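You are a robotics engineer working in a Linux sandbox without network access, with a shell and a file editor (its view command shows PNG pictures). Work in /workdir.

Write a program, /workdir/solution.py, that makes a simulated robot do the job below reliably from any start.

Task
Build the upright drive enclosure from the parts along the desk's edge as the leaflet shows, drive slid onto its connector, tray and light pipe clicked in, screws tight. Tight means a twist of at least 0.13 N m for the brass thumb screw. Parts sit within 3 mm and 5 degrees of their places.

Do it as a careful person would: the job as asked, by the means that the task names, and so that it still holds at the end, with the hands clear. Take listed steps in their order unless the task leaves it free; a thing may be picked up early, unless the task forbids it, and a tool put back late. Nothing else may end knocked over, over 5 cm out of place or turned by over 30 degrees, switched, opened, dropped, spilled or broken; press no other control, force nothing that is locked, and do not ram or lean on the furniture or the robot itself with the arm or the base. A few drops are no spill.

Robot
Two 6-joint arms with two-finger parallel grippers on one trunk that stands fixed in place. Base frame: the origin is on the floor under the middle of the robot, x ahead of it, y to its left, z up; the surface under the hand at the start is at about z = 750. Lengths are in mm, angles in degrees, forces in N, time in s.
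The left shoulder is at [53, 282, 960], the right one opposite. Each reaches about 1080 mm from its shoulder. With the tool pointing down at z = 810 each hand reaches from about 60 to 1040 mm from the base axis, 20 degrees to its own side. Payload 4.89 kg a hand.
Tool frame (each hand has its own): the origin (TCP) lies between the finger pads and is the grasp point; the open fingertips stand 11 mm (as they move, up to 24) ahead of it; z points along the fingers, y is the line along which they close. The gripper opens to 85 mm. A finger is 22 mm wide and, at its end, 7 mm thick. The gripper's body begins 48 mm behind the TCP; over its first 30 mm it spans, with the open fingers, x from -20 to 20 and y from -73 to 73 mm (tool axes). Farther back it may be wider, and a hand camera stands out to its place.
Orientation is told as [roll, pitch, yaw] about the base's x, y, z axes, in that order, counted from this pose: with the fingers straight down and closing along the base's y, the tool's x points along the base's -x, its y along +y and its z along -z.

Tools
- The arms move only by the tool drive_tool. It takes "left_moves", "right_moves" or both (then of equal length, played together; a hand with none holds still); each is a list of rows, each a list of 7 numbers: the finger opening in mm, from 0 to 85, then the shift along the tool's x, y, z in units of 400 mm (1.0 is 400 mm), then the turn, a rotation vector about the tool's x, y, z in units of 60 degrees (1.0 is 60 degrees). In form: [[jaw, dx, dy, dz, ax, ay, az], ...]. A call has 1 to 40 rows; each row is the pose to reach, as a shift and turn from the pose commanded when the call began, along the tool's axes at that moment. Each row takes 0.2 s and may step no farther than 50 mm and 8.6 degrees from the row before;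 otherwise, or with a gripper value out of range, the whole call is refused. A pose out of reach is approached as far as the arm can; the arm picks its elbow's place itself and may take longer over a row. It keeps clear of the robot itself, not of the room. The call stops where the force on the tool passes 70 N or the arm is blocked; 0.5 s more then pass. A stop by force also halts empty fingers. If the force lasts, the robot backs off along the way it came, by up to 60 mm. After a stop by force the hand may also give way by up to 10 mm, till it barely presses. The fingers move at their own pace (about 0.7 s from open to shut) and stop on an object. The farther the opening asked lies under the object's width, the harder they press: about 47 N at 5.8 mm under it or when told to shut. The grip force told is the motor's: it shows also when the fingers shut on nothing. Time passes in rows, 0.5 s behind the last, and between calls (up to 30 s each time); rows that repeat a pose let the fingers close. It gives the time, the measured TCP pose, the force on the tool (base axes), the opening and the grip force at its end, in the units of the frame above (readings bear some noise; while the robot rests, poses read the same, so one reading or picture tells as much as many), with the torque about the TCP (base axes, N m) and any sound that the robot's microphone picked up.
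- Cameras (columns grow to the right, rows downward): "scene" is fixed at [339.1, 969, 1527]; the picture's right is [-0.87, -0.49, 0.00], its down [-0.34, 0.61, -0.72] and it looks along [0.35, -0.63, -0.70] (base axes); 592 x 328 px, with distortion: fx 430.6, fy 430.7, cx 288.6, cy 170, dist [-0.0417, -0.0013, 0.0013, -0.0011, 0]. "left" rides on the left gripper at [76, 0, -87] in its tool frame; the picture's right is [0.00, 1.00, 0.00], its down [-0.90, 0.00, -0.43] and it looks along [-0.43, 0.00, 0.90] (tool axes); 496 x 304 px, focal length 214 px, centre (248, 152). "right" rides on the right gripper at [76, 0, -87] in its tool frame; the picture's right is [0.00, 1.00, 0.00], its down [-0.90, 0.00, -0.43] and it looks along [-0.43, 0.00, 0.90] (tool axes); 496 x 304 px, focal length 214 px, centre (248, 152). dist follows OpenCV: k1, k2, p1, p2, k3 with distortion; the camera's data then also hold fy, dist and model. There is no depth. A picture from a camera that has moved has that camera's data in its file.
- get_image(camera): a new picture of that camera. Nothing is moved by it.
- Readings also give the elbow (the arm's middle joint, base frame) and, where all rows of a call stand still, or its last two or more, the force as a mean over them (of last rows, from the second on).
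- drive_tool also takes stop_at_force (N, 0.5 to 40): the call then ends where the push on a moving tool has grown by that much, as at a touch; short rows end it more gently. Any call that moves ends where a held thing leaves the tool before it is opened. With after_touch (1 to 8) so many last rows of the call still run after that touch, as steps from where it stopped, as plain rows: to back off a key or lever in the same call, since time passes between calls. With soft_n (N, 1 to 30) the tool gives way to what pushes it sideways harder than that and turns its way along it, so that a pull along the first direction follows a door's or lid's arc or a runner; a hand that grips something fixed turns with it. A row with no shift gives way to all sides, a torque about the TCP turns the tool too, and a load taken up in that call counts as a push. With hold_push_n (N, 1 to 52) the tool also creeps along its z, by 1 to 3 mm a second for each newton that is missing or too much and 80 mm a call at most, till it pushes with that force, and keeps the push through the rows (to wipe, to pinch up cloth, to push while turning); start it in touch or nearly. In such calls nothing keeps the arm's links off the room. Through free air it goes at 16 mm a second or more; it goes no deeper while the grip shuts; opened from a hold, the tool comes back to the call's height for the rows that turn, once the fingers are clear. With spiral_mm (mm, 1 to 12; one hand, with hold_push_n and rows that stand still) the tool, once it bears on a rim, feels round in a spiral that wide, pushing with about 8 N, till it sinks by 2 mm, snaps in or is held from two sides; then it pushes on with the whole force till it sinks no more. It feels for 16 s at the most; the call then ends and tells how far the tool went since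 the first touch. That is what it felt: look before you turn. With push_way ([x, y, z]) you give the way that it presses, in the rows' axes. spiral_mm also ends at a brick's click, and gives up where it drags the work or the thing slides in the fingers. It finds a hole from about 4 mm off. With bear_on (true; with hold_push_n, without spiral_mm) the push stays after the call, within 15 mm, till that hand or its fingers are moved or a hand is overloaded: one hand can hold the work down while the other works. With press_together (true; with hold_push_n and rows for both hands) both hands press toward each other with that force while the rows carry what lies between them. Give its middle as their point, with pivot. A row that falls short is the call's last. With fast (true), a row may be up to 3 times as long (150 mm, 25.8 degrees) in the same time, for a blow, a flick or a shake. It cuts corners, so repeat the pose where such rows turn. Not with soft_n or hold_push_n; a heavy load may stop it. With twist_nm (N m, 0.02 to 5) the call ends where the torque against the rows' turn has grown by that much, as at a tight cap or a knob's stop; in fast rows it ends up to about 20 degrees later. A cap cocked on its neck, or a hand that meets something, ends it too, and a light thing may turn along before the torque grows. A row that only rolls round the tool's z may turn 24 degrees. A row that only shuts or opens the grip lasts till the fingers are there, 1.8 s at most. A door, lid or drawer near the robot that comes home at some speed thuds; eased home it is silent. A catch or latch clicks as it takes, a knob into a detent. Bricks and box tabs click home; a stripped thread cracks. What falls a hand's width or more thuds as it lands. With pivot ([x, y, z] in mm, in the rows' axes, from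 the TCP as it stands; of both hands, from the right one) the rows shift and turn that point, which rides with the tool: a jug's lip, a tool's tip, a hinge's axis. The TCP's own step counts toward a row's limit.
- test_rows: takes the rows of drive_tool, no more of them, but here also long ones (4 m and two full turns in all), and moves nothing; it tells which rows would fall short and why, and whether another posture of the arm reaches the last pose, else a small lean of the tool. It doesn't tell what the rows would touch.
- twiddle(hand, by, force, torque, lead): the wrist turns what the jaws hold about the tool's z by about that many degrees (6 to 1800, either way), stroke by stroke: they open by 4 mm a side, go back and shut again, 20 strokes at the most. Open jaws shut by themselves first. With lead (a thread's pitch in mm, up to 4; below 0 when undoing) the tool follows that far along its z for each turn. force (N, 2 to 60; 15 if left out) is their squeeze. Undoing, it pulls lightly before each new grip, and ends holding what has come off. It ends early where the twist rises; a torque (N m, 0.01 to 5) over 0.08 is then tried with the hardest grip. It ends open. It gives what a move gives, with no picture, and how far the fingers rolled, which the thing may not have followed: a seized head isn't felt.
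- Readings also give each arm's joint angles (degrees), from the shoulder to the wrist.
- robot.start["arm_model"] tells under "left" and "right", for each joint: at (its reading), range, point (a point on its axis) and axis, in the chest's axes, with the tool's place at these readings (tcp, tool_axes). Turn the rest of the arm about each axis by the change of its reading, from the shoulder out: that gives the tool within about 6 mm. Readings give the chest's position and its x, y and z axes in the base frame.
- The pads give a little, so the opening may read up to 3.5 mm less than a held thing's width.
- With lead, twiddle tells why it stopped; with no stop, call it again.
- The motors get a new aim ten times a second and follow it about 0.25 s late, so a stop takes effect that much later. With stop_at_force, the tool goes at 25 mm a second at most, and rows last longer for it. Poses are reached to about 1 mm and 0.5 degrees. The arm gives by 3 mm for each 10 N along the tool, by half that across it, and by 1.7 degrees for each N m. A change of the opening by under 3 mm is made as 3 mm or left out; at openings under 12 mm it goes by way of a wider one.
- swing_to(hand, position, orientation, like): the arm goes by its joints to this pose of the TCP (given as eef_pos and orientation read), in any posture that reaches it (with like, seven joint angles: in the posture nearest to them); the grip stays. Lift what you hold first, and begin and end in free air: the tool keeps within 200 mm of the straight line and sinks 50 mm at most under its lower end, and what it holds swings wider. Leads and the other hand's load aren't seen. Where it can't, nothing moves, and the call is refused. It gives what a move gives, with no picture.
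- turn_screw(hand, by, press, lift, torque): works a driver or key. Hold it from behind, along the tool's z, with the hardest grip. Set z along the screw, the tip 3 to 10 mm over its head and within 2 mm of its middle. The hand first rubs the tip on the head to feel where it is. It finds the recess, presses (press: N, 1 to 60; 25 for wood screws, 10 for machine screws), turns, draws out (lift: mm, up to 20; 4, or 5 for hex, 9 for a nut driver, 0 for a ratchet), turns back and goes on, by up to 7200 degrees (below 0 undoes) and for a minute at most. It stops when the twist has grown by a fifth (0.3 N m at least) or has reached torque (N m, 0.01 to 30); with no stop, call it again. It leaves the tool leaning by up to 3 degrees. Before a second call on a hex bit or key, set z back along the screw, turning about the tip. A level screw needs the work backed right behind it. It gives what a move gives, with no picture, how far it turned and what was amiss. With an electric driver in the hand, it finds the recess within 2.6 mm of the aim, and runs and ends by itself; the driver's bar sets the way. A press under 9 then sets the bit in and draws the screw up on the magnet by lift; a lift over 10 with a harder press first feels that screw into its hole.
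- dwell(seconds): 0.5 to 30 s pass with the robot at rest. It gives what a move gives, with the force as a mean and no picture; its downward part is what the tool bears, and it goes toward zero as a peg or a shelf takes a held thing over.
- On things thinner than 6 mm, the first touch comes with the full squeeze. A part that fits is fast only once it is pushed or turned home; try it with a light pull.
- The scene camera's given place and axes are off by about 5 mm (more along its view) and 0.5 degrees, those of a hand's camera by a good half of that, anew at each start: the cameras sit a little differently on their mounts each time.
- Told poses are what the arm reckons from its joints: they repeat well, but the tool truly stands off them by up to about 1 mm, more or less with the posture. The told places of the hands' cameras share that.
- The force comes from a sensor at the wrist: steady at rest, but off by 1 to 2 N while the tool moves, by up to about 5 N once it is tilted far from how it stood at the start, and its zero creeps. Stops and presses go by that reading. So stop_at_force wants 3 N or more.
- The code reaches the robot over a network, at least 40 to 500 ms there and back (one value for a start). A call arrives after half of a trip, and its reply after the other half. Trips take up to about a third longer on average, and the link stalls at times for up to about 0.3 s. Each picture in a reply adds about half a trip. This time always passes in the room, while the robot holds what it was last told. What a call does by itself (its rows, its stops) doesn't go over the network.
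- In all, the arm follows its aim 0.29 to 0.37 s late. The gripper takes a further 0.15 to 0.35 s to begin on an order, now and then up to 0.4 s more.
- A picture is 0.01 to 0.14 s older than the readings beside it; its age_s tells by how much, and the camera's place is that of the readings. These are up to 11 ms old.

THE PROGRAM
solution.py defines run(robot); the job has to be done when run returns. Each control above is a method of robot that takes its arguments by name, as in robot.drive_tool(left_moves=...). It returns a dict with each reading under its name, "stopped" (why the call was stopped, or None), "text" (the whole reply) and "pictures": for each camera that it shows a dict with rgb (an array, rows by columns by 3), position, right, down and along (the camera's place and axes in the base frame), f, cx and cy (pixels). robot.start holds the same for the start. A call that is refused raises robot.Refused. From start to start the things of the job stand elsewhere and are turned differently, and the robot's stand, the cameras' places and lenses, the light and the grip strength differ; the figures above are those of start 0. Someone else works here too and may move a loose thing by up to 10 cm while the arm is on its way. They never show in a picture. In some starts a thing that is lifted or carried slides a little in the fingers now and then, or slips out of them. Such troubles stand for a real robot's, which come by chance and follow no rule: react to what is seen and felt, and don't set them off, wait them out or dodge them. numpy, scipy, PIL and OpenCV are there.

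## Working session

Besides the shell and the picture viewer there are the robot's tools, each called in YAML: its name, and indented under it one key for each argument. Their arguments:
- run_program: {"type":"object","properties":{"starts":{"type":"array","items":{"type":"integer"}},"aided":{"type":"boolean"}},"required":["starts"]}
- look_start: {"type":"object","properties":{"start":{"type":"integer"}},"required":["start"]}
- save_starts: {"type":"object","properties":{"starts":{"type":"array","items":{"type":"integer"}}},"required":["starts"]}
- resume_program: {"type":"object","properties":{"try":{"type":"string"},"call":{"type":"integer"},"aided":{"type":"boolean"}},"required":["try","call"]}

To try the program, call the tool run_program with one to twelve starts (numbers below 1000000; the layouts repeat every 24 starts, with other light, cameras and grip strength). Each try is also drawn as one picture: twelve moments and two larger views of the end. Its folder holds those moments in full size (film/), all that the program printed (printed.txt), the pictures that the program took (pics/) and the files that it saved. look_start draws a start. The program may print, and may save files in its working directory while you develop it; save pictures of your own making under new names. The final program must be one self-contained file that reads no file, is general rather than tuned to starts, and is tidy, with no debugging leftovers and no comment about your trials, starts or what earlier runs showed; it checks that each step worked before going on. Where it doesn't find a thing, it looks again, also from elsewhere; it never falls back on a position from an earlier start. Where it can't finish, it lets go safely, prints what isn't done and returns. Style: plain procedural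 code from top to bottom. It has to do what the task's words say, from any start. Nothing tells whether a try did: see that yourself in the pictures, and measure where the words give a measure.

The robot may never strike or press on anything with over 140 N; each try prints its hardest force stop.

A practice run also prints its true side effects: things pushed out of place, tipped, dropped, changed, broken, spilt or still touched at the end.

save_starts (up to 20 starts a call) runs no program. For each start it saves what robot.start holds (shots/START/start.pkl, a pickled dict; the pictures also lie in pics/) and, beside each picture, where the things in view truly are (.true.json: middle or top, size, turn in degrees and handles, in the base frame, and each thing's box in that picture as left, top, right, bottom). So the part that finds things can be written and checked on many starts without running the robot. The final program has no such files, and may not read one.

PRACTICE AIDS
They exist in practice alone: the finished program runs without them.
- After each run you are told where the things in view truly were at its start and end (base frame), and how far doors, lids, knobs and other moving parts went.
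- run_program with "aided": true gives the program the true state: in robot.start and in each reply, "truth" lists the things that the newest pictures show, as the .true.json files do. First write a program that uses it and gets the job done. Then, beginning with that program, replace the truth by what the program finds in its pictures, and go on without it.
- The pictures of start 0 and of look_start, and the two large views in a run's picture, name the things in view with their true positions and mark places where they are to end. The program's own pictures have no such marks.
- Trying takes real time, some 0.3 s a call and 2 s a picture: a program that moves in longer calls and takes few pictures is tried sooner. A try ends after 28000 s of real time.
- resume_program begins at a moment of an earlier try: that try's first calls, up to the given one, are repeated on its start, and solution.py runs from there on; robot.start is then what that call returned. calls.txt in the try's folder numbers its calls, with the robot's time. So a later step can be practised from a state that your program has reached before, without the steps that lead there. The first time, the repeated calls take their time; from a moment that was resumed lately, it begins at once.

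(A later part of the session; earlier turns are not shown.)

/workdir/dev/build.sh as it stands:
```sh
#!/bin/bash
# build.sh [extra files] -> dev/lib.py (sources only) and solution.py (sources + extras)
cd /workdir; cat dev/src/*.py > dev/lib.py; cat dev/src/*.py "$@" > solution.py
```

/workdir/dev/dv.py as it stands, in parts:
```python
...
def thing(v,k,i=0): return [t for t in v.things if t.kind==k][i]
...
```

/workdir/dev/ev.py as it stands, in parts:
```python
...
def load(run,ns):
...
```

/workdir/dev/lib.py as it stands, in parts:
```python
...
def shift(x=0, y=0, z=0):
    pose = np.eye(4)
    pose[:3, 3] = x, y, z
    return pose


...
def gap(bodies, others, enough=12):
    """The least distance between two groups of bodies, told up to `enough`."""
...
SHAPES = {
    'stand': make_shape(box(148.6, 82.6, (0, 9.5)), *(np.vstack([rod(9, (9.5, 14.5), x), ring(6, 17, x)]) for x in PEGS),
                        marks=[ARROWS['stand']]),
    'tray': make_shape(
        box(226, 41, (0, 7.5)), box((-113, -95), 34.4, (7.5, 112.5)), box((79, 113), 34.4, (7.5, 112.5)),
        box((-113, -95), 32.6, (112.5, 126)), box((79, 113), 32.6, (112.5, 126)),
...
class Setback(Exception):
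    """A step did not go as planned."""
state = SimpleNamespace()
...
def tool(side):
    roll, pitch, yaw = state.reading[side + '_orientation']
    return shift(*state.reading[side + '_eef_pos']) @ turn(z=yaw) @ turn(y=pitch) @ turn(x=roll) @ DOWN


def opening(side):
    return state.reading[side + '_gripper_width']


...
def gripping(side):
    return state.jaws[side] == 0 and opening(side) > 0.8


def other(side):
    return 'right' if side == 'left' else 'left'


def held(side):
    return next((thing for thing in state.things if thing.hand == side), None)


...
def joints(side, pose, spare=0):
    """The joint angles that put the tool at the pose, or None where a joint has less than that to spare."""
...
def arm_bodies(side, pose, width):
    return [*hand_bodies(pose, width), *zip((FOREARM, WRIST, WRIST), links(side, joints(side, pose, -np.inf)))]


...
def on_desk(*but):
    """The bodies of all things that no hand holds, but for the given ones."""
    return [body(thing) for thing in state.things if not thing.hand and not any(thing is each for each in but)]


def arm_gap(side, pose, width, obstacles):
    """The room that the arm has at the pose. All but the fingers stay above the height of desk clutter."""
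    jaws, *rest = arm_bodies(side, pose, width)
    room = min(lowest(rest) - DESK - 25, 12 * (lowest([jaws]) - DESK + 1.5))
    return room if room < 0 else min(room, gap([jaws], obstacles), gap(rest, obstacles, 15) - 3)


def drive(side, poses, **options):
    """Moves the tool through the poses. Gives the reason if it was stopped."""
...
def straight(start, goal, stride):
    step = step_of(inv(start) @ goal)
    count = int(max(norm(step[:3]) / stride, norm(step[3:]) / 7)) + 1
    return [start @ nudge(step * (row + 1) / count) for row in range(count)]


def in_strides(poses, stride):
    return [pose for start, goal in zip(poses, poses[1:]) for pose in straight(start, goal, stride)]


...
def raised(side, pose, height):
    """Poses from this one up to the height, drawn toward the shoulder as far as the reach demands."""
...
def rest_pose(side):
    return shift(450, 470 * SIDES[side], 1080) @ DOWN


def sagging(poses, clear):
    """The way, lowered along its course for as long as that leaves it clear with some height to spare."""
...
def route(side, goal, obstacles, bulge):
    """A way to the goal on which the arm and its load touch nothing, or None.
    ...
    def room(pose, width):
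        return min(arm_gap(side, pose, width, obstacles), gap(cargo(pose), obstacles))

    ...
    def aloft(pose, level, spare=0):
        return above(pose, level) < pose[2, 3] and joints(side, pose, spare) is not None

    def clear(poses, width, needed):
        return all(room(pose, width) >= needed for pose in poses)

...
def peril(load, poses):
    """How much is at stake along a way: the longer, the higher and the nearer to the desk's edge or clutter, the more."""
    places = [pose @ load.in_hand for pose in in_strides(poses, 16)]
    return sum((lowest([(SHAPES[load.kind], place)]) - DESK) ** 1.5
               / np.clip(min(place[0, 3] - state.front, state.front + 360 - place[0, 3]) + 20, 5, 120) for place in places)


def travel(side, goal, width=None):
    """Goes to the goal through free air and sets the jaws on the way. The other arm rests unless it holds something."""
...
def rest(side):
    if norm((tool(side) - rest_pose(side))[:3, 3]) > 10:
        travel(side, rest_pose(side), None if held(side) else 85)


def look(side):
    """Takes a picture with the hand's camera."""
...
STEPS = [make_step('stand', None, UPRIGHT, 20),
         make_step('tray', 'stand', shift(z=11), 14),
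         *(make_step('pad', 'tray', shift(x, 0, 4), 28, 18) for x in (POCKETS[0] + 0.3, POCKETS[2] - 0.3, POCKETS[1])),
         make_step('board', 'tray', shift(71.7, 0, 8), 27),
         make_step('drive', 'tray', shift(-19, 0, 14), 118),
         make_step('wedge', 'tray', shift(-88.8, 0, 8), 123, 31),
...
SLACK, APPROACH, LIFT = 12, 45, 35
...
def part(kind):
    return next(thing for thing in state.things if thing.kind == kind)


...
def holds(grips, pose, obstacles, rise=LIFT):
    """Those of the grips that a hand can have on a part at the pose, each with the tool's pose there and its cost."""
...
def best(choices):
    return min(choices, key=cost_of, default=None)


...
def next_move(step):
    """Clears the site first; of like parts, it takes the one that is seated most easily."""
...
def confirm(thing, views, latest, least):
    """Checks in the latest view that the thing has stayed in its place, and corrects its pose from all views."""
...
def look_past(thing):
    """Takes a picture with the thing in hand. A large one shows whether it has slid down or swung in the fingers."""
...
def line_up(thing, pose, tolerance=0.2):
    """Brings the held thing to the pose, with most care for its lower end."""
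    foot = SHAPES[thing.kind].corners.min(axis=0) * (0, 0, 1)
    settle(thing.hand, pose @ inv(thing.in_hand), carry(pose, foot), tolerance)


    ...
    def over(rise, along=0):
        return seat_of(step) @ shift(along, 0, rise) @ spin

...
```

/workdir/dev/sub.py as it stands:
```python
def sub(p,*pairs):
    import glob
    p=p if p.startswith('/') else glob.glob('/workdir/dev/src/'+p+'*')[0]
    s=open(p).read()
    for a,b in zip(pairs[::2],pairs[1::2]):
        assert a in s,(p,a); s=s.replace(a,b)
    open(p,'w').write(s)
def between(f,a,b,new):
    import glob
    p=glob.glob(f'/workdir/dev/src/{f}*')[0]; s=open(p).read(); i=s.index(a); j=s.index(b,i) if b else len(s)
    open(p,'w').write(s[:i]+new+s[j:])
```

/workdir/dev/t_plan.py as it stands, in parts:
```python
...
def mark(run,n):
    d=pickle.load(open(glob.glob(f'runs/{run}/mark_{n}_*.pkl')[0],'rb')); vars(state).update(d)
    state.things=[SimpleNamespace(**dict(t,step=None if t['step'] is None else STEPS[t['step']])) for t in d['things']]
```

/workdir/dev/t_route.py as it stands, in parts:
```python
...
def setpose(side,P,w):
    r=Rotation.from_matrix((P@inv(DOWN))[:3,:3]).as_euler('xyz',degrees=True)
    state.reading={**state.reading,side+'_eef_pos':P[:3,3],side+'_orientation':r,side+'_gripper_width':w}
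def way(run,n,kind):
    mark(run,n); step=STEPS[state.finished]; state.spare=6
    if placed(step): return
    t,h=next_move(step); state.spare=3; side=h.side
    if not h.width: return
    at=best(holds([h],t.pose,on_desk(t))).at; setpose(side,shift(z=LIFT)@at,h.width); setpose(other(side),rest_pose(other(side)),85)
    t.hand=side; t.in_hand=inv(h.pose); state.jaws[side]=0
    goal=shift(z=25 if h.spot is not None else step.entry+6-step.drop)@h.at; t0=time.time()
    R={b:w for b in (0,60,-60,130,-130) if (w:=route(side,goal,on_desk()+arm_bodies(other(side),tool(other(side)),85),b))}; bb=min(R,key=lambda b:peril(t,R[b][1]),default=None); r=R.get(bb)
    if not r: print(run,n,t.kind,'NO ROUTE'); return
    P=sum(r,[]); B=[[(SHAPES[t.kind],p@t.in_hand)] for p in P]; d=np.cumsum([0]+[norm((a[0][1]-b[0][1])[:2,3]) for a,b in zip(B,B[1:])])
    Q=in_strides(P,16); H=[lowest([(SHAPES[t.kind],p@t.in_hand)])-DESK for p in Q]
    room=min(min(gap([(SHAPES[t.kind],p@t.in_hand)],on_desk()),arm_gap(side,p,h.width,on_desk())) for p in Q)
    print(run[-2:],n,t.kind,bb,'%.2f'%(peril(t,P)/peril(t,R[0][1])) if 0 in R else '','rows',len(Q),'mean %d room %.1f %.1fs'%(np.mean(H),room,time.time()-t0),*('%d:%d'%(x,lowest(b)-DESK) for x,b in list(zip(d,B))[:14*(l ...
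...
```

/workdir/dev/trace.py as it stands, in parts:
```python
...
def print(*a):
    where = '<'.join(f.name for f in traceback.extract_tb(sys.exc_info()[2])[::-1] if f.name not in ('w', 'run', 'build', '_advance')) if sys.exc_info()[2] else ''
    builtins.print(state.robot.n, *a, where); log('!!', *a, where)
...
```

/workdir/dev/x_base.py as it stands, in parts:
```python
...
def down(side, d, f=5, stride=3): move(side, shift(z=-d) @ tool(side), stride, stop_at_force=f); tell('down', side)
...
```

```bash
cd /workdir && cat dev/t_plan.py && cat > dev/t_route2.py <<'E'
import sys
a=sys.argv[1:]; sys.argv=['x','none','x']
from t_route import *
run,n=a[0],int(a[1])
mark(run,n); step=STEPS[state.finished]; state.spare=6
t,h=next_move(step); state.spare=3; side=h.side
at=best(holds([h],t.pose,on_desk(t))).at; setpose(side,shift(z=LIFT)@at,h.width); setpose(other(side),rest_pose(other(side)),85)
t.hand=side; t.in_hand=inv(h.pose); state.jaws[side]=0
goal=shift(z=25 if h.spot is not None else step.entry+6-step.drop)@h.at
for b in (0,60,-60,130,-130):
    r=route(side,goal,on_desk()+arm_bodies(other(side),tool(other(side)),85),b)
    if not r: print(b,None); continue
    P=sum(r,[])
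    print(b,round(peril(t,P)))
    for p,q in zip(P,P[1:]):
        Q=[p]+straight(p,q,16)
        print('   ',p[:3,3].round(), [ (round(gap([(SHAPES[t.kind],x@t.in_hand)],on_desk())),round(arm_gap(side,x,h.width,on_desk()))) for x in Q])
    break
E
dev/py dev/t_route2.py 045_start75 336; dev/py dev/t_route2.py 040_start26 618
```

```text
from lay import *
FR=pickle.load(open('dev/front.pkl','rb'))
def setup(s):
    state.things=things_of(s)
    for t in state.things:
        t.step=None; t.home=t.pose; t.missed=t.doubted=False; t.side='left'
        if t.kind in('pipe','screw') and abs(t.pose[2,2])<.5:
            c=carry(t.pose,SHAPES[t.kind].middle); t.pose=resting(t.kind,turn(y=90),*c[:2],np.degrees(np.arctan2(t.pose[1,2],t.pose[0,2])))
        if t.kind=='rail' and t.pose[2,2]>.9: t.pose=resting('rail',UPRIGHT,*t.pose[:2,3],np.degrees(np.arctan2(t.pose[1,0],t.pose[0,0])),750 if t.pose[2,3]<758.5 else 756)
        if 'holder' in t.kind: t.pose=resting(t.kind,UPRIGHT,*t.pose[:2,3],np.degrees(np.arctan2(t.pose[1,0],t.pose[0,0])))
    state.front=FR[s]; state.homes={t.kind:t.pose[:2,3] for t in state.things}; state.spare=8; state.shunned=[]; state.setbacks=[]; state.finished=0; state.mirages={k:[] for k in SHAPES}
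def failed(s):
    setup(s); T,state.site=pickle.load(open(f'/tmp/fail{s}.pkl','rb')); state.spare=6
    state.things=[SimpleNamespace(**dict(t,step=None if t['step'] is None else STEPS[t['step']])) for t in T]
def why(t,grips=None):
    for g in grips or GRIPS[t.kind]:
        for yaw in range(0,360,g.symmetry):
            at=t.pose@turn(z=yaw)@g.pose; P=at,at@shift(z=-APPROACH),shift(z=LIFT)@at
            if lowest(hand_bodies(at,g.width))<748 or any(joints(g.side,p,6) is None for p in P): continue
            print('  ',g.side,g.fits,at[:3,2],at[:3,0],'desk %.0f'%arm_gap(g.side,at,g.width+SLACK,[]),[(u.kind,int(r)) for u in state.things if u is not t and (r:=min(arm_gap(g.side,p,g.width+SLACK,[body(u)]) for p in P))<min(2,arm_gap(g.side,at,g.width+SLACK,[]))])
def ps(P): return '(%.0f,%.0f,%.0f%s)'%(P[0,3],P[1,3],np.degrees(np.arctan2(P[1,0],P[0,0])),'' if P[2,2]>.9 else ' lying')

if __name__=='__main__':
  OUT=[]; _nm=lib.next_move; _re=lib.rehearse
  def fnm(step):
    try: t,h=_nm(step)
    except Setback as e: OUT.append('!!'+str(e)[-14:]); raise
    if h.spot is not None: OUT.append(t.kind)
    return t,h
  def fre():
    t0=time.time(); OUT.clear(); c=_re(); print(' ',s,ps(state.site),'%.0f'%c,*OUT,'%.0fs'%(time.time()-t0),flush=True); return c
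  lib.next_move=fnm; lib.rehearse=fre
  for s in map(int,sys.argv[1:]): setup(s); choose_site()
def mark(run,n):
    d=pickle.load(open(glob.glob(f'runs/{run}/mark_{n}_*.pkl')[0],'rb')); vars(state).update(d)
    state.things=[SimpleNamespace(**dict(t,step=None if t['step'] is None else STEPS[t['step']])) for t in d['things']]
0 532
    [ 755. -234.  893.] [(12, 12), (12, 12), (12, 12)]
    [ 755. -234.  910.] [(12, 12), (12, 12)]
    [ 755. -234.  910.] [(12, 12), (12, 12), (12, 12), (12, 12), (12, 12), (12, 12)]
    [ 761. -225.  980.] [(12, 12), (12, 12)]
    [ 767. -217.  990.] [(12, 12), (12, 12)]
    [ 772. -208.  990.] [(12, 12), (12, 12)]
    [ 777. -199.  990.] [(12, 12), (12, 12)]
    [ 782. -190.  990.] [(12, 12), (12, 12)]
    [ 787. -181.  990.] [(12, 12), (12, 12)]
    [ 791. -171.  990.] [(12, 12), (12, 12)]
    [ 795. -162.  990.] [(12, 12), (12, 12), (12, 12), (12, 12), (12, 12), (12, 12), (12, 12)]
    [ 799. -152.  910.] [(12, 12), (12, 12)]
    [ 802. -143.  910.] [(12, 12), (12, 12)]
    [ 805. -133.  910.] [(12, 12), (12, 12)]
    [ 807. -124.  910.] [(12, 12), (12, 12)]
    [ 810. -114.  910.] [(12, 12), (12, 12)]
    [ 811. -104.  910.] [(12, 12), (12, 12), (12, 12)]
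    [813. -94. 890.] [(12, 12), (12, 12)]
    [814. -84. 890.] [(12, 12), (12, 12)]
    [815. -74. 890.] [(12, 12), (12, 12)]
    [815. -65. 900.] [(12, 12), (12, 12), (12, 12), (12, 12)]
    [815. -55. 940.] [(12, 12), (12, 12), (12, 12), (12, 12), (12, 12), (12, 12), (12, 12)]
    [ 815.  -45. 1020.] [(12, 12), (12, 12)]
    [ 814.  -35. 1020.] [(12, 12), (12, 12)]
    [ 813.  -25. 1020.] [(12, 12), (12, 12)]
    [ 812.  -16. 1020.] [(12, 12), (12, 12)]
    [ 810.   -6. 1020.] [(12, 12), (12, 12)]
    [ 808.    4. 1020.] [(12, 12), (12, 12)]
    [ 806.   13. 1020.] [(12, 12), (12, 12)]
    [ 806.   13. 1020.] [(12, 12), (12, 12), (10, 12)]
    [ 814.   18. 1000.] [(10, 12), (-2, 12), (1, 12)]
    [823.  23. 976.] [(1, 12), (1, 12), (1, 12)]
    [823.  23. 952.] [(1, 12), (1, 12), (1, 12)]
    [823.  23. 929.] [(1, 12), (1, 7), (1, 2)]
0 825
    [ 724. -268.  892.] [(12, 12), (12, 12), (12, 12)]
    [ 724. -268.  910.] [(12, 12), (12, 12)]
    [ 724. -268.  910.] [(12, 12), (12, 12), (12, 12), (12, 12), (12, 12), (12, 12), (12, 12)]
    [ 727. -253.  990.] [(12, 12), (12, 12)]
    [ 729. -239.  990.] [(12, 12), (12, 12)]
    [ 731. -224.  990.] [(12, 12), (12, 12)]
    [ 733. -209.  990.] [(12, 12), (12, 12)]
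    [ 734. -193.  990.] [(12, 12), (12, 12), (12, 12), (12, 12), (12, 12), (12, 12), (12, 12)]
    [ 735. -178.  910.] [(12, 12), (12, 12)]
    [ 735. -162.  910.] [(12, 12), (12, 12)]
    [ 735. -147.  910.] [(12, 12), (12, 12)]
    [ 734. -131.  910.] [(12, 12), (12, 12)]
    [ 733. -115.  910.] [(12, 12), (12, 12), (12, 12), (12, 12)]
    [732. -99. 940.] [(12, 12), (12, 12), (12, 12), (12, 12), (12, 12), (12, 12), (12, 12)]
    [ 730.  -83. 1020.] [(12, 12), (12, 12), (12, 12)]
    [ 728.  -67. 1020.] [(12, 12), (12, 12), (12, 12)]
    [ 725.  -51. 1020.] [(12, 12), (12, 12), (12, 12)]
    [ 721.  -35. 1020.] [(12, 12), (12, 12), (12, 12)]
    [ 718.  -19. 1020.] [(12, 12), (12, 12)]
    [ 718.  -19. 1020.] [(12, 12), (12, 12), (10, 12)]
    [ 718.  -19. 1000.] [(10, 12), (1, 12), (1, 12)]
    [718. -19. 976.] [(1, 12), (1, 12), (1, 12)]
    [718. -19. 952.] [(1, 12), (1, 12), (1, 12)]
    [718. -19. 929.] [(1, 12), (1, 7), (1, 2)]
```

```bash
cd /workdir && dev/lg 045_start83 96 118 | cut -c1-230; ls runs/045_start83/mark_* | head -20 | xargs -n1 basename | sort -t_ -k2 -n | tr '\n' ' '
```

```text
97 . <genexpr>>inspect>travel r 34 [703.6 134.1 812.1] [-23.7 -18.9 94.0] F [-0.4 0.9 0.1] w 85.1
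98 track stand 0.62 moved [ 0.2 -0.5 0.3 0.1 0.1 -0.2] (725.7 153.7 749.2 yaw -90.3 up [-0.4 0.6]) TRUE-mid [0.4 0.4 0.3] yaw -90 tilt 0
99 . pick_up>inspect>travel r 31 [918.0 -129.5 932.7] [5.3 -14.3 -0.6] F [0.1 0.9 -0.2] w 85.1
101 . pick_up>inspect>travel r 22 [917.8 -129.1 934.3] [-14.4 2.7 119.5] F [0.1 0.2 -0.7] w 85.1
102 track tray 0.61 moved [-0.4 0.5 -0.7 0.1 -0.1 0. ] (933.3 -123.7 749.7 yaw -103.0 up [ 0. -0.1]) TRUE-mid [ 0.6 -0.4 0.3] yaw -103 tilt 0
103 . pick_up>grasp>travel r 40 [930.2 -140.1 852.5] [0.0 8.1 -102.9] F [-0.2 0.3 0.0] w 46.0
104 . pick_up>grasp>travel r 1 [929.5 -140.2 830.3] [0.1 8.1 -102.8] F [-0.8 0.8 0.1] w 46.0
105 confirm tray True [ 0.1 0.1 0.5 0.1 0.1 -0. ] 0.54 [ 0.3 0.3 0.9 0.1 0.4 -0.1] 0.54 [ 0. 0. 0. 0. -0. 0.] 0.59
106 . pick_up>grasp>settle r 4 [930.0 -138.0 814.5] [0.1 8.1 -102.8] F [-0.3 1.0 -0.1] w 46.0
107 . pick_up>grasp>feel r 8 [930.7 -134.4 785.8] [-0.2 7.7 -103.4] F [-0.6 0.3 0.3] w 46.0
108 . pick_up>grasp>settle r 1 [931.8 -133.5 785.0] [-0.1 7.7 -103.4] F [-0.5 0.6 0.0] w 46.0
109 . pick_up>grasp>settle r 1 [930.8 -134.1 785.6] [-0.1 7.7 -103.4] F [-0.6 0.4 0.1] w 46.0
110 . pick_up>grasp>set_jaws r 4 [930.8 -133.9 785.9] [-0.1 7.7 -103.4] F [-1.1 0.4 0.3] w 35.0
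111 . <genexpr>>pick_up r 7 [930.8 -134.3 820.6] [-0.1 7.7 -103.4] F [-0.5 0.6 -1.8] w 35.0
112 . <genexpr>>fit_in>travel r 40 [724.3 143.0 897.3] [0.6 8.0 -90.2] F [-0.8 0.5 -0.9] w 35.0
113 . <genexpr>>fit_in>travel r 7 [727.7 143.6 846.0] [2.2 17.3 -88.5] F [-5.6 -11.1 42.1] w 34.6
114 inhand tray [ 0.4 -0. 5.4 -0. -0.5 0. ] 0.26 [ 0.4 0. 1.9 -0. 1.6 -0. ] 0.23 moved [ 0. 0. 0. 0. -0. 0.] TRUE-mid [ 0.4 -11.6 -0.1] yaw -88 tilt 24
114 confirm stand True [ 0.3 -0. -0.2 -0. -0. -0.2] 0.76 [ 0.3 -0.1 -0.4 0. 0. -0.2] 0.77 [ 0.1 -0. -0.1 0. -0. -0. ] 0.62
115 . fit_in>line_up>settle r 8 [734.2 141.7 851.6] [3.0 14.9 -87.0] F [-1.6 -2.8 5.1] w 35.0 stops so far: 1 the hardest at 73 N stop 8: the force on the tool passed its limit at 73 N (the 
116 . fit_in>sink>feel r 25 [735.7 140.9 851.8] [3.1 15.0 -86.9] F [-1.2 -0.9 1.6] w 35.0 stops so far: 1 the hardest at 73 N stop 3: force
117 inhand tray [ 0.5 -0. 6.4 -0. -1.3 0. ] 0.42 [ 0.8 0. 1.7 -0. 3.8 -0. ] 0.39 moved [ 0. 0. 0. -0. -0. -0.] TRUE-mid [ 0. -10.9 0.3] yaw -86 tilt 21
118 . fit_in>sink>press r 8 hold=10 spir=3 [734.7 140.2 834.3] [3.0 23.5 -86.8] F [-1.4 -0.6 1.4] w 35.0 the right tool went since the first touch: [-0.3 -0.6 -18.1] stops so far: 1 the hard
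mark_33_stand.pkl mark_52_stand.pkl mark_175_stand.pkl mark_208_tray.pkl mark_247_pad.pkl mark_280_pad.pkl mark_302_pad.pkl mark_345_pad.pkl mark_366_pad.pkl mark_389_pad.pkl mark_427_pad.pkl mark_438_board.pkl mark_474_board.pkl mark_479_drive.pkl mark_511_drive.pkl mark_543_wedge.pkl mark_575_wedge.pkl mark_580_rail.pkl mark_610_rail.pkl mark_615_sleeve.pkl 
```

```bash
cd /workdir && grep -E "STOCK|SITE|MOVE" runs/045_start83/log.txt | head -12 | cut -c1-600; cat > /tmp/a.py <<'E'
from ev import *
import pickle,glob
for f in sorted(glob.glob('runs/045_start83/v0*.pkl'))[:45]:
    d=pickle.load(open(f,'rb'))
    T=[t for t in d['truth'] or [] if t['name'] in('archive drive','enclosure stand','upright sleeve') and 'size' in t]
    print(f[-8:-4],[(t['name'][-5:],t['centre'],t['yaw']) for t in T])
E
dev/py /tmp/a.py
```

```text
33 STOCK 669 sleeve [875. 319. 751.] leaflet [828. 684. 750.] tray [ 933. -124.  750.] board [ 741. -261.  754.] rail [801.  67. 760.] wedge [ 746. -213.  753.] parts holder [ 752. -169.  750.] stand [933. 108. 751.] drive [734. 325. 754.] drive holder [734. 325. 750.] rail holder [802.  89. 750.] screw [760. -27. 761.] screw [747. 102. 761.] pad [811. -24. 750.] pad [941. 250. 750.] pad [ 857. -163.  750.] pipe [797. 258. 757.]
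33 SITE (724.0 100.0 750.0 yaw -90.0 up [0. 0.])
33 MOVE stand : screw (747.2 102.0 761.1 yaw 0.3 up [-0. -0.]) right z [ 0.  0. -1.] at [-0.   0.  26.4] -> (840.0 -296.0 761.0 yaw 0.0 up [0. 0.])
52 MOVE stand : stand (932.9 107.7 751.3 yaw -46.8 up [1. 2.]) left z [ 0.   0.2 -1. ] at [-10.5  -2.1  31.2] 
87 MOVE tray : tray (932.8 -124.0 750.3 yaw -103.0 up [-0.1 -0.2]) right z [-0.1  0.  -1. ] at [10.5  0.  35.6] 
175 STOCK 669 sleeve [875. 319. 751.] leaflet [828. 684. 750.] tray [ 768. -484.  750.] board [ 741. -261.  754.] rail [801.  67. 760.] wedge [ 746. -213.  753.] parts holder [ 752. -169.  750.] drive [734. 325. 754.] drive holder [734. 325. 750.] rail holder [802.  89. 750.] screw [760. -27. 761.] screw [ 840. -296.  761.] pad [811. -24. 750.] pad [941. 250. 750.] pad [ 857. -163.  750.] pipe [797. 258. 757.]
175 SITE (720.0 100.0 750.0 yaw -90.0 up [0. 0.])
175 MOVE stand : stand (725.7 153.3 749.4 yaw -90.5 up [-0.4  0.6]) left z [ 0.  0. -1.] at [-10.5  -0.   29.6] 
208 MOVE tray : tray (768.0 -484.0 750.0 yaw -90.0 up [0. 0.]) right z [-0.1  0.  -1. ] at [10.5  0.  35.6] 
247 MOVE pad : pad (856.8 -163.1 750.1 yaw 21.2 up [0. 0.]) right z [-0.1  0.  -1. ] at [-0.6  0.  31.4] 
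302 MOVE pad : pad (811.2 -23.7 750.2 yaw 7.4 up [ 0. -0.]) right z [ 0.1  0.  -1. ] at [ 0.6  0.  31.4] 
366 MOVE pad : sleeve (875.3 318.6 750.7 yaw -89.7 up [-0.3  0.2]) left z [-0.3  0.  -0.9] at [ 78.3   0.  115. ] -> (904.0 -4.0 750.0 yaw 90.0 up [0. 0.])
0003 [('stand', [933.0, 109.0, 760.0], -47.0), ('leeve', [875.0, 319.0, 810.0], -90.0), ('drive', [733.0, 326.0, 805.0], 4.0)]
0005 [('stand', [933.0, 109.0, 760.0], -47.0), ('leeve', [875.0, 319.0, 810.0], -90.0), ('drive', [733.0, 326.0, 805.0], 4.0)]
0007 [('stand', [933.0, 109.0, 760.0], -47.0), ('leeve', [875.0, 319.0, 810.0], -90.0), ('drive', [733.0, 326.0, 805.0], 4.0)]
0009 [('stand', [933.0, 109.0, 760.0], -47.0), ('leeve', [875.0, 319.0, 810.0], -90.0), ('drive', [733.0, 326.0, 805.0], 4.0)]
0011 [('stand', [933.0, 109.0, 760.0], -47.0), ('leeve', [875.0, 319.0, 810.0], -90.0), ('drive', [733.0, 326.0, 805.0], 4.0)]
0013 [('stand', [933.0, 109.0, 760.0], -47.0), ('leeve', [875.0, 319.0, 810.0], -90.0), ('drive', [733.0, 326.0, 805.0], 4.0)]
0015 [('stand', [933.0, 109.0, 760.0], -47.0), ('leeve', [875.0, 319.0, 810.0], -90.0), ('drive', [733.0, 326.0, 805.0], 4.0)]
0019 [('stand', [933.0, 109.0, 760.0], -47.0), ('leeve', [875.0, 319.0, 810.0], -90.0), ('drive', [733.0, 326.0, 805.0], 4.0)]
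0021 [('stand', [933.0, 109.0, 760.0], -47.0), ('leeve', [875.0, 319.0, 810.0], -90.0), ('drive', [733.0, 326.0, 805.0], 4.0)]
0023 [('stand', [933.0, 109.0, 760.0], -47.0), ('leeve', [875.0, 319.0, 810.0], -90.0), ('drive', [733.0, 326.0, 805.0], 4.0)]
0025 [('stand', [933.0, 109.0, 760.0], -47.0), ('leeve', [875.0, 319.0, 810.0], -90.0), ('drive', [733.0, 326.0, 805.0], 4.0)]
0027 [('stand', [933.0, 109.0, 760.0], -47.0), ('leeve', [875.0, 319.0, 810.0], -90.0), ('drive', [733.0, 326.0, 805.0], 4.0)]
0029 [('stand', [933.0, 109.0, 760.0], -47.0), ('leeve', [875.0, 319.0, 810.0], -90.0), ('drive', [733.0, 326.0, 805.0], 4.0)]
0031 [('stand', [933.0, 109.0, 760.0], -47.0), ('leeve', [875.0, 319.0, 810.0], -90.0), ('drive', [733.0, 326.0, 805.0], 4.0)]
0033 [('stand', [933.0, 109.0, 760.0], -47.0), ('leeve', [875.0, 319.0, 810.0], -90.0), ('drive', [733.0, 326.0, 805.0], 4.0)]
0036 [('stand', [933.0, 109.0, 760.0], -47.0), ('leeve', [875.0, 319.0, 810.0], -90.0), ('drive', [733.0, 326.0, 805.0], 4.0)]
0039 [('stand', [933.0, 109.0, 760.0], -47.0), ('leeve', [875.0, 319.0, 810.0], -90.0), ('drive', [733.0, 326.0, 805.0], 4.0)]
0041 [('stand', [933.0, 109.0, 760.0], -47.0), ('leeve', [875.0, 319.0, 810.0], -90.0), ('drive', [733.0, 326.0, 805.0], 4.0)]
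0048 [('stand', [933.0, 109.0, 760.0], -47.0), ('leeve', [875.0, 319.0, 810.0], -90.0), ('drive', [733.0, 326.0, 805.0], 4.0)]
0057 [('stand', [933.0, 109.0, 760.0], -47.0), ('leeve', [875.0, 319.0, 810.0], -90.0), ('drive', [733.0, 326.0, 805.0], 4.0)]
0060 [('stand', [933.0, 109.0, 760.0], -47.0), ('leeve', [875.0, 319.0, 810.0], -90.0), ('drive', [733.0, 326.0, 805.0], 4.0)]
0062 [('stand', [933.0, 109.0, 760.0], -47.0), ('leeve', [875.0, 319.0, 810.0], -90.0), ('drive', [733.0, 326.0, 805.0], 4.0)]
0078 [('stand', [724.0, 102.0, 783.0], -90.0), ('leeve', [875.0, 319.0, 810.0], -90.0), ('drive', [733.0, 326.0, 805.0], 4.0)]
0085 [('stand', [725.0, 100.0, 758.0], -90.0), ('leeve', [875.0, 319.0, 810.0], -90.0), ('drive', [733.0, 326.0, 805.0], 4.0)]
0087 [('stand', [725.0, 100.0, 758.0], -90.0), ('leeve', [875.0, 319.0, 810.0], -90.0), ('drive', [733.0, 326.0, 805.0], 4.0)]
0092 [('stand', [726.0, 154.0, 758.0], -90.0), ('leeve', [875.0, 319.0, 810.0], -90.0), ('drive', [733.0, 326.0, 805.0], 4.0)]
0094 [('stand', [726.0, 154.0, 758.0], -90.0), ('leeve', [875.0, 319.0, 810.0], -90.0), ('drive', [733.0, 326.0, 805.0], 4.0)]
0096 [('stand', [726.0, 154.0, 758.0], -90.0), ('leeve', [875.0, 319.0, 810.0], -90.0), ('drive', [733.0, 326.0, 805.0], 4.0)]
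0098 [('stand', [726.0, 154.0, 758.0], -90.0), ('leeve', [875.0, 319.0, 810.0], -90.0), ('drive', [733.0, 326.0, 805.0], 4.0)]
0100 [('stand', [726.0, 154.0, 758.0], -90.0), ('leeve', [875.0, 319.0, 810.0], -90.0), ('drive', [733.0, 326.0, 805.0], 4.0)]
0102 [('stand', [726.0, 154.0, 758.0], -90.0), ('leeve', [875.0, 319.0, 810.0], -90.0), ('drive', [733.0, 326.0, 805.0], 4.0)]
0105 [('stand', [726.0, 154.0, 758.0], -90.0), ('leeve', [875.0, 319.0, 810.0], -90.0), ('drive', [733.0, 326.0, 805.0], 4.0)]
0114 [('stand', [726.0, 154.0, 758.0], -90.0), ('leeve', [875.0, 319.0, 810.0], -90.0), ('drive', [733.0, 326.0, 805.0], 4.0)]
0117 [('stand', [726.0, 154.0, 758.0], -90.0), ('leeve', [875.0, 319.0, 810.0], -90.0), ('drive', [733.0, 326.0, 805.0], 4.0)]
0132 [('stand', [726.0, 154.0, 758.0], -90.0), ('leeve', [875.0, 319.0, 810.0], -90.0), ('drive', [734.0, 333.0, 805.0], 5.0)]
0145 [('stand', [726.0, 154.0, 758.0], -90.0), ('leeve', [875.0, 319.0, 810.0], -90.0), ('drive', [734.0, 333.0, 805.0], 5.0)]
0147 [('stand', [726.0, 154.0, 758.0], -90.0), ('leeve', [875.0, 319.0, 810.0], -90.0), ('drive', [734.0, 333.0, 805.0], 5.0)]
0149 [('stand', [726.0, 154.0, 758.0], -90.0), ('leeve', [875.0, 319.0, 810.0], -90.0), ('drive', [734.0, 333.0, 805.0], 5.0)]
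0151 [('stand', [726.0, 154.0, 758.0], -90.0), ('leeve', [875.0, 319.0, 810.0], -90.0), ('drive', [734.0, 333.0, 805.0], 5.0)]
0153 [('stand', [726.0, 154.0, 758.0], -90.0), ('leeve', [875.0, 319.0, 810.0], -90.0), ('drive', [734.0, 333.0, 805.0], 5.0)]
0155 [('stand', [726.0, 154.0, 758.0], -90.0), ('leeve', [875.0, 319.0, 810.0], -90.0), ('drive', [734.0, 333.0, 805.0], 5.0)]
0157 [('stand', [726.0, 154.0, 758.0], -90.0), ('leeve', [875.0, 319.0, 810.0], -90.0), ('drive', [734.0, 333.0, 805.0], 5.0)]
0161 [('stand', [726.0, 154.0, 758.0], -90.0), ('leeve', [875.0, 319.0, 810.0], -90.0), ('drive', [734.0, 333.0, 805.0], 5.0)]
0163 [('stand', [726.0, 154.0, 758.0], -90.0), ('leeve', [875.0, 319.0, 810.0], -90.0), ('drive', [734.0, 333.0, 805.0], 5.0)]
0165 [('stand', [726.0, 154.0, 758.0], -90.0), ('leeve', [875.0, 319.0, 810.0], -90.0), ('drive', [734.0, 333.0, 805.0], 5.0)]
```

```bash
cd /workdir && cat > /tmp/e.py <<'E'
from sub import sub, between
sub('50','''                and clear(up, before, min(needed, leaving)) and clear(down, after, min(needed, arriving))):
            if not load:
                return up, across + down[::-1]
            return [], sagging(up + across + down[::-1], lambda pose: aloft(pose, 20) and clear([pose], before, 11))
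''','''                and clear(in_strides(up, 10), before, min(needed, leaving))
                and clear([goal, *in_strides(down, 10)], after, min(needed, arriving))):
            if not load:
                return up, across + down[::-1]
            low = sagging(up + across + down[::-1], lambda pose: aloft(pose, 20) and clear([pose], before, 11))
            return [], in_strides(low, 16)
''','min(8, room(goal, after) - 1)','np.clip(room(goal, after) - 1, -4, 8)',
'for pose in in_strides(poses, 16)]\n    return sum(','for pose in poses]\n    return sum(')
between('50','def travel','def rest(','''def travel(side, goal, width=None):
    """Goes to the goal through free air and sets the jaws on the way. The other arm rests unless it holds something.

    Unless it comes wide open, just to look, the hand feels its way over the last stretch. Tells whether it arrived.
    """
    idle, load = other(side), held(side)
    if not gripping(idle) and not np.allclose(goal, rest_pose(side)):
        rest(idle)
    before, after = state.jaws[side], state.jaws[side] if width is None else width
    state.jaws[side] = after
    obstacles = on_desk() + arm_bodies(idle, tool(idle), opening(idle))
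    bulges = () if joints(side, goal) is None else (0, 60, -60, 130, -130) if load else (0,)
    ways = [way for bulge in bulges if (way := route(side, goal, obstacles, bulge))]
    state.jaws[side] = before
    if not ways:
        raise Setback(f'the {side} arm has no free way')
    up, onward = min(ways, key=lambda way: peril(load, way[1]) if load else 0)
    last = []
    while after < 85 and onward and norm((onward[-1] - goal)[:2, 3]) < 22:
        last.insert(0, onward.pop())
    for state.jaws[side], poses in [(before, up), (after, onward)] if after > before else [(after, up + onward)]:
        if drive(side, poses):
            raise Setback(f'the {side} arm was stopped on its way')
    if touched := drive(side, last, stop_at_force=12):
        drive(side, raised(side, tool(side), tool(side)[2, 3] + 12))
    return not touched


''')
sub('80','''    travel(side, hold.at @ shift(z=-APPROACH), hold.width + SLACK)
    if not confirm(thing, views, look(side), 0.25):
''','''    if not travel(side, hold.at @ shift(z=-APPROACH), hold.width + SLACK) or not confirm(thing, views, look(side), 0.25):
''','''        travel(side, shift(z=25) @ pose @ inv(thing.in_hand))
        look_past(thing)
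        line_up(thing, shift(z=18) @ pose, 0.5)
''','''        arrived = travel(side, shift(z=25) @ pose @ inv(thing.in_hand))
        look_past(thing)
        if arrived:
            line_up(thing, shift(z=18) @ pose, 0.5)
''','''    if not hold:
        raise Setback('the fingertips have no room')
    travel(hold.side, shift(z=25) @ hold.at, 0)
''','''    if not hold or not travel(hold.side, shift(z=25) @ hold.at, 0):
        raise Setback('the fingertips have no room')
''','''    travel(side, over(step.entry + 6, -5 * (kind == 'board')) @ inv(thing.in_hand))
    if not confirm(part(step.base), views, look_past(thing), 0.36):
        raise Setback(f'the {step.base} has moved')
''','''    arrived = travel(side, over(step.entry + 6, -10 * (kind == 'board')) @ inv(thing.in_hand))
    if not confirm(part(step.base), views, look_past(thing), 0.36):
        raise Setback(f'the {step.base} has moved')
    if not arrived:
        raise Setback(f'the {kind} met something on its way')
''')
E
dev/py /tmp/e.py && dev/build.sh dev/trace.py && sed -i 's/Q=in_strides(P,16)/Q=in_strides(P,6)/; s/goal=shift(z=25 if h.spot is not None else step.entry+6-step.drop)@h.at;/goal=shift(z=25 if h.spot is not None else step.entry+6-step.drop)@shift(*seat_of(step)[:3,0]*-10*(t.kind=="board" and h.spot is None))@h.at;/' dev/t_route.py && timeout 500 dev/py dev/t_route.py 045_start75 '.'
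```

```text
75 33 stand 0 1.00 rows 27 mean 40 room 12.0 0.8s
75 64 tray -60 0.48 rows 82 mean 50 room 12.0 3.8s
75 87 tray 0 1.00 rows 139 mean 70 room 12.0 2.2s
75 119 pad 0 1.00 rows 63 mean 82 room 7.4 1.2s
75 177 pad 60 0.90 rows 73 mean 68 room 6.3 1.1s
75 207 pad 130 0.78 rows 102 mean 82 room 9.3 1.7s
75 263 sleeve 0 1.00 rows 85 mean 101 room 1.3 1.1s
75 281 pad 0 1.00 rows 57 mean 85 room 11.3 1.1s
75 336 board 0 1.00 rows 135 mean 96 room 2.1 1.4s
75 434 board 0 1.00 rows 40 mean 98 room 10.6 0.9s
488 the board offers no hold
527 the board offers no hold
```

```bash
cd /workdir && dev/lg 045_start75 336 385 'track|!!|STOCK|confirm|misfit|MOVE' | cut -c1-220; cat dev/ev.py; cat dev/t_track.py
```

```text
336 MOVE board : board (754.7 -235.5 754.2 yaw -91.7 up [-2.4 0.1]) right z [ 0. 0. -1.] at [ -6. 0. 103.7] 
344 track tray 0.62 moved [-1.1 -0.7 0.6 -0.1 -0. 0.1] (834.5 89.0 760.7 yaw -100.1 up [0. 0.1]) TRUE-mid [ 0.6 -1. -0.7] yaw -100 tilt 0
349 track board 0.65 moved [-0.3 -0.1 0.7 -0.2 0.4 0.1] (754.6 -235.3 754.9 yaw -91.6 up [-2.7 -0.1]) TRUE-mid [-0.8 -1.2 -1.1] yaw -1 tilt 87
351 confirm board True [-0. 0. 0. 0. -0.1 0. ] 0.74 [-0. -0. 0.2 0.1 -0.1 0.4] 0.78 [-0. 0. 0.3 0.1 -0. 0.2] 0.70
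364 confirm tray True [ 0.1 0.4 0.3 0. -0.1 0.4] 0.30 [ 0.1 1.1 0.2 -0. 0. 0.9] 0.27 [-0. -0. 0. -0. 0. -0.] 0.52
377 . misfit>inspect>travel r 1 [823.0 26.3 926.7] [-0.1 0.5 79.9] F [0.2 -0.1 -1.1] w 42.8
378 . misfit>inspect>travel r 32 [809.0 14.2 923.3] [12.9 7.4 -89.0] F [0.2 -0.2 -0.9] w 84.9
380 . misfit>inspect>travel r 40 [824.5 22.0 924.1] [-1.9 0.6 143.9] F [0.2 -0.1 -0.6] w 84.9
381 . misfit>inspect>travel r 7 [822.9 22.5 925.4] [0.2 0.2 179.9] F [0.1 0.2 -1.1] w 84.9
382 track tray 0.43 moved [ 0.2 0.5 -0.9 0. -0. 0.1] (834.9 88.7 759.8 yaw -100.1 up [0. 0.1]) TRUE-mid [ -4.8 -29.8 0.2] yaw -100 tilt 0
382 misfit board None ['.24' '.32'] [-4.5 0.3 -1. -0.2 -1.1 0. ] 0.37 TRUE-mid [ -3.7 -17.4 4.1] yaw -10 tilt 112
382 !! Setback: the board is not in its seat. misfit<misfit<finish<advance<advance<<genexpr>
"""recorded events for offline regression"""
from dv import *
import re
TN={v:k for k,v in NAMES.items()}
def events(what,kind=r'\w+',runs=('035','036')):
    for r in runs:
        for f in sorted(glob.glob(f'/workdir/runs/{r}*/log.txt')):
            run=f.split('/')[-2]; ns=sorted(int(g[-8:-4]) for g in glob.glob(f'/workdir/runs/{run}/v*.pkl'))
            for l in open(f):
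                if m:=re.match(rf'(\d+)\s+{what} ({kind}) (?!holder)',l): yield run,[n for n in ns if n<=int(m[1])][-3:],m[2],l
def load(run,ns):
    V=[xview(run,'%04d'%n) for n in ns]; v=V[-1]
    state.things=v.things; state.mirages={k:[] for k in SHAPES}; state.lens=dict(f=v.f,centre=v.centre); used=[]
    for t in state.things:
        t.doubted=getattr(t,'doubted',False)
        if t.step: t.step=None; t.was=True
    for st in STEPS:
        c=[t for t in state.things if t.kind==st.kind and getattr(t,'was',0) and not t.step]
        if c: min(c,key=lambda t:0 if not st.base else norm((t.pose-part(st.base).pose@st.seat)[:3,3])).step=st
    return V
def truth_of(v,kind,P):
    m=carry(P,SHAPES[kind].middle); T=[t for t in v.truth or [] if t['name']==TN[kind] and 'size' in t]
    if not T: return None
    t=min(T,key=lambda t:norm(t['centre']-m)); return SimpleNamespace(err=t['centre']-m,yaw=t['yaw'],tilt=t['tilt'])
def ps(P): return '(%.1f %.1f %.1f) x %s z %s'%(*P[:3,3],P[:3,0].round(1),P[:3,2].round(1))
"""regression of search() over recorded track events of loose things"""
from ev import *
n=0; t0=time.time(); part_,parts=map(int,sys.argv[1].split('/'))
for i,(run,ns,k,l) in enumerate(events('track',*sys.argv[2:3],runs=sys.argv[3:] or ('035','036'))):
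    if i%parts!=part_: continue
    V=load(run,ns[-2:]); xyz=np.array(re.search(r'\(([-\d. ]+) yaw',l)[1].split(),float)
    t=min((t for t in state.things if t.kind==k),key=lambda t:norm(t.pose[:3,3]-xyz))
    if t.step: continue
    P,m=search(t,V); tr=truth_of(V[-1],k,P) or truth_of(V[0],k,P); n+=1
    if not tr: continue
    yaw=np.degrees(np.arctan2(P[1,0],P[0,0])); tilt=np.degrees(np.arccos(P[2,2].clip(-1,1)))
    bad=k not in('board','drive') and abs(tilt-tr.tilt)>6
    if k in('stand','sleeve','tray') and tr.tilt<10: bad|=abs((yaw-tr.yaw+180)%360-180)>2
    if k in('board','drive') and tilt<10: bad|=abs((yaw+90-tr.yaw+180)%360-180)>4
    if bad or m<.4 or norm(tr.err)>2.6: print(run,ns[-1],k,'%.2f'%m,ps(P),'err',tr.err.round(1),tr.yaw,tr.tilt,'BAD'*bool(bad),flush=True)
print(n,time.time()-t0)
```

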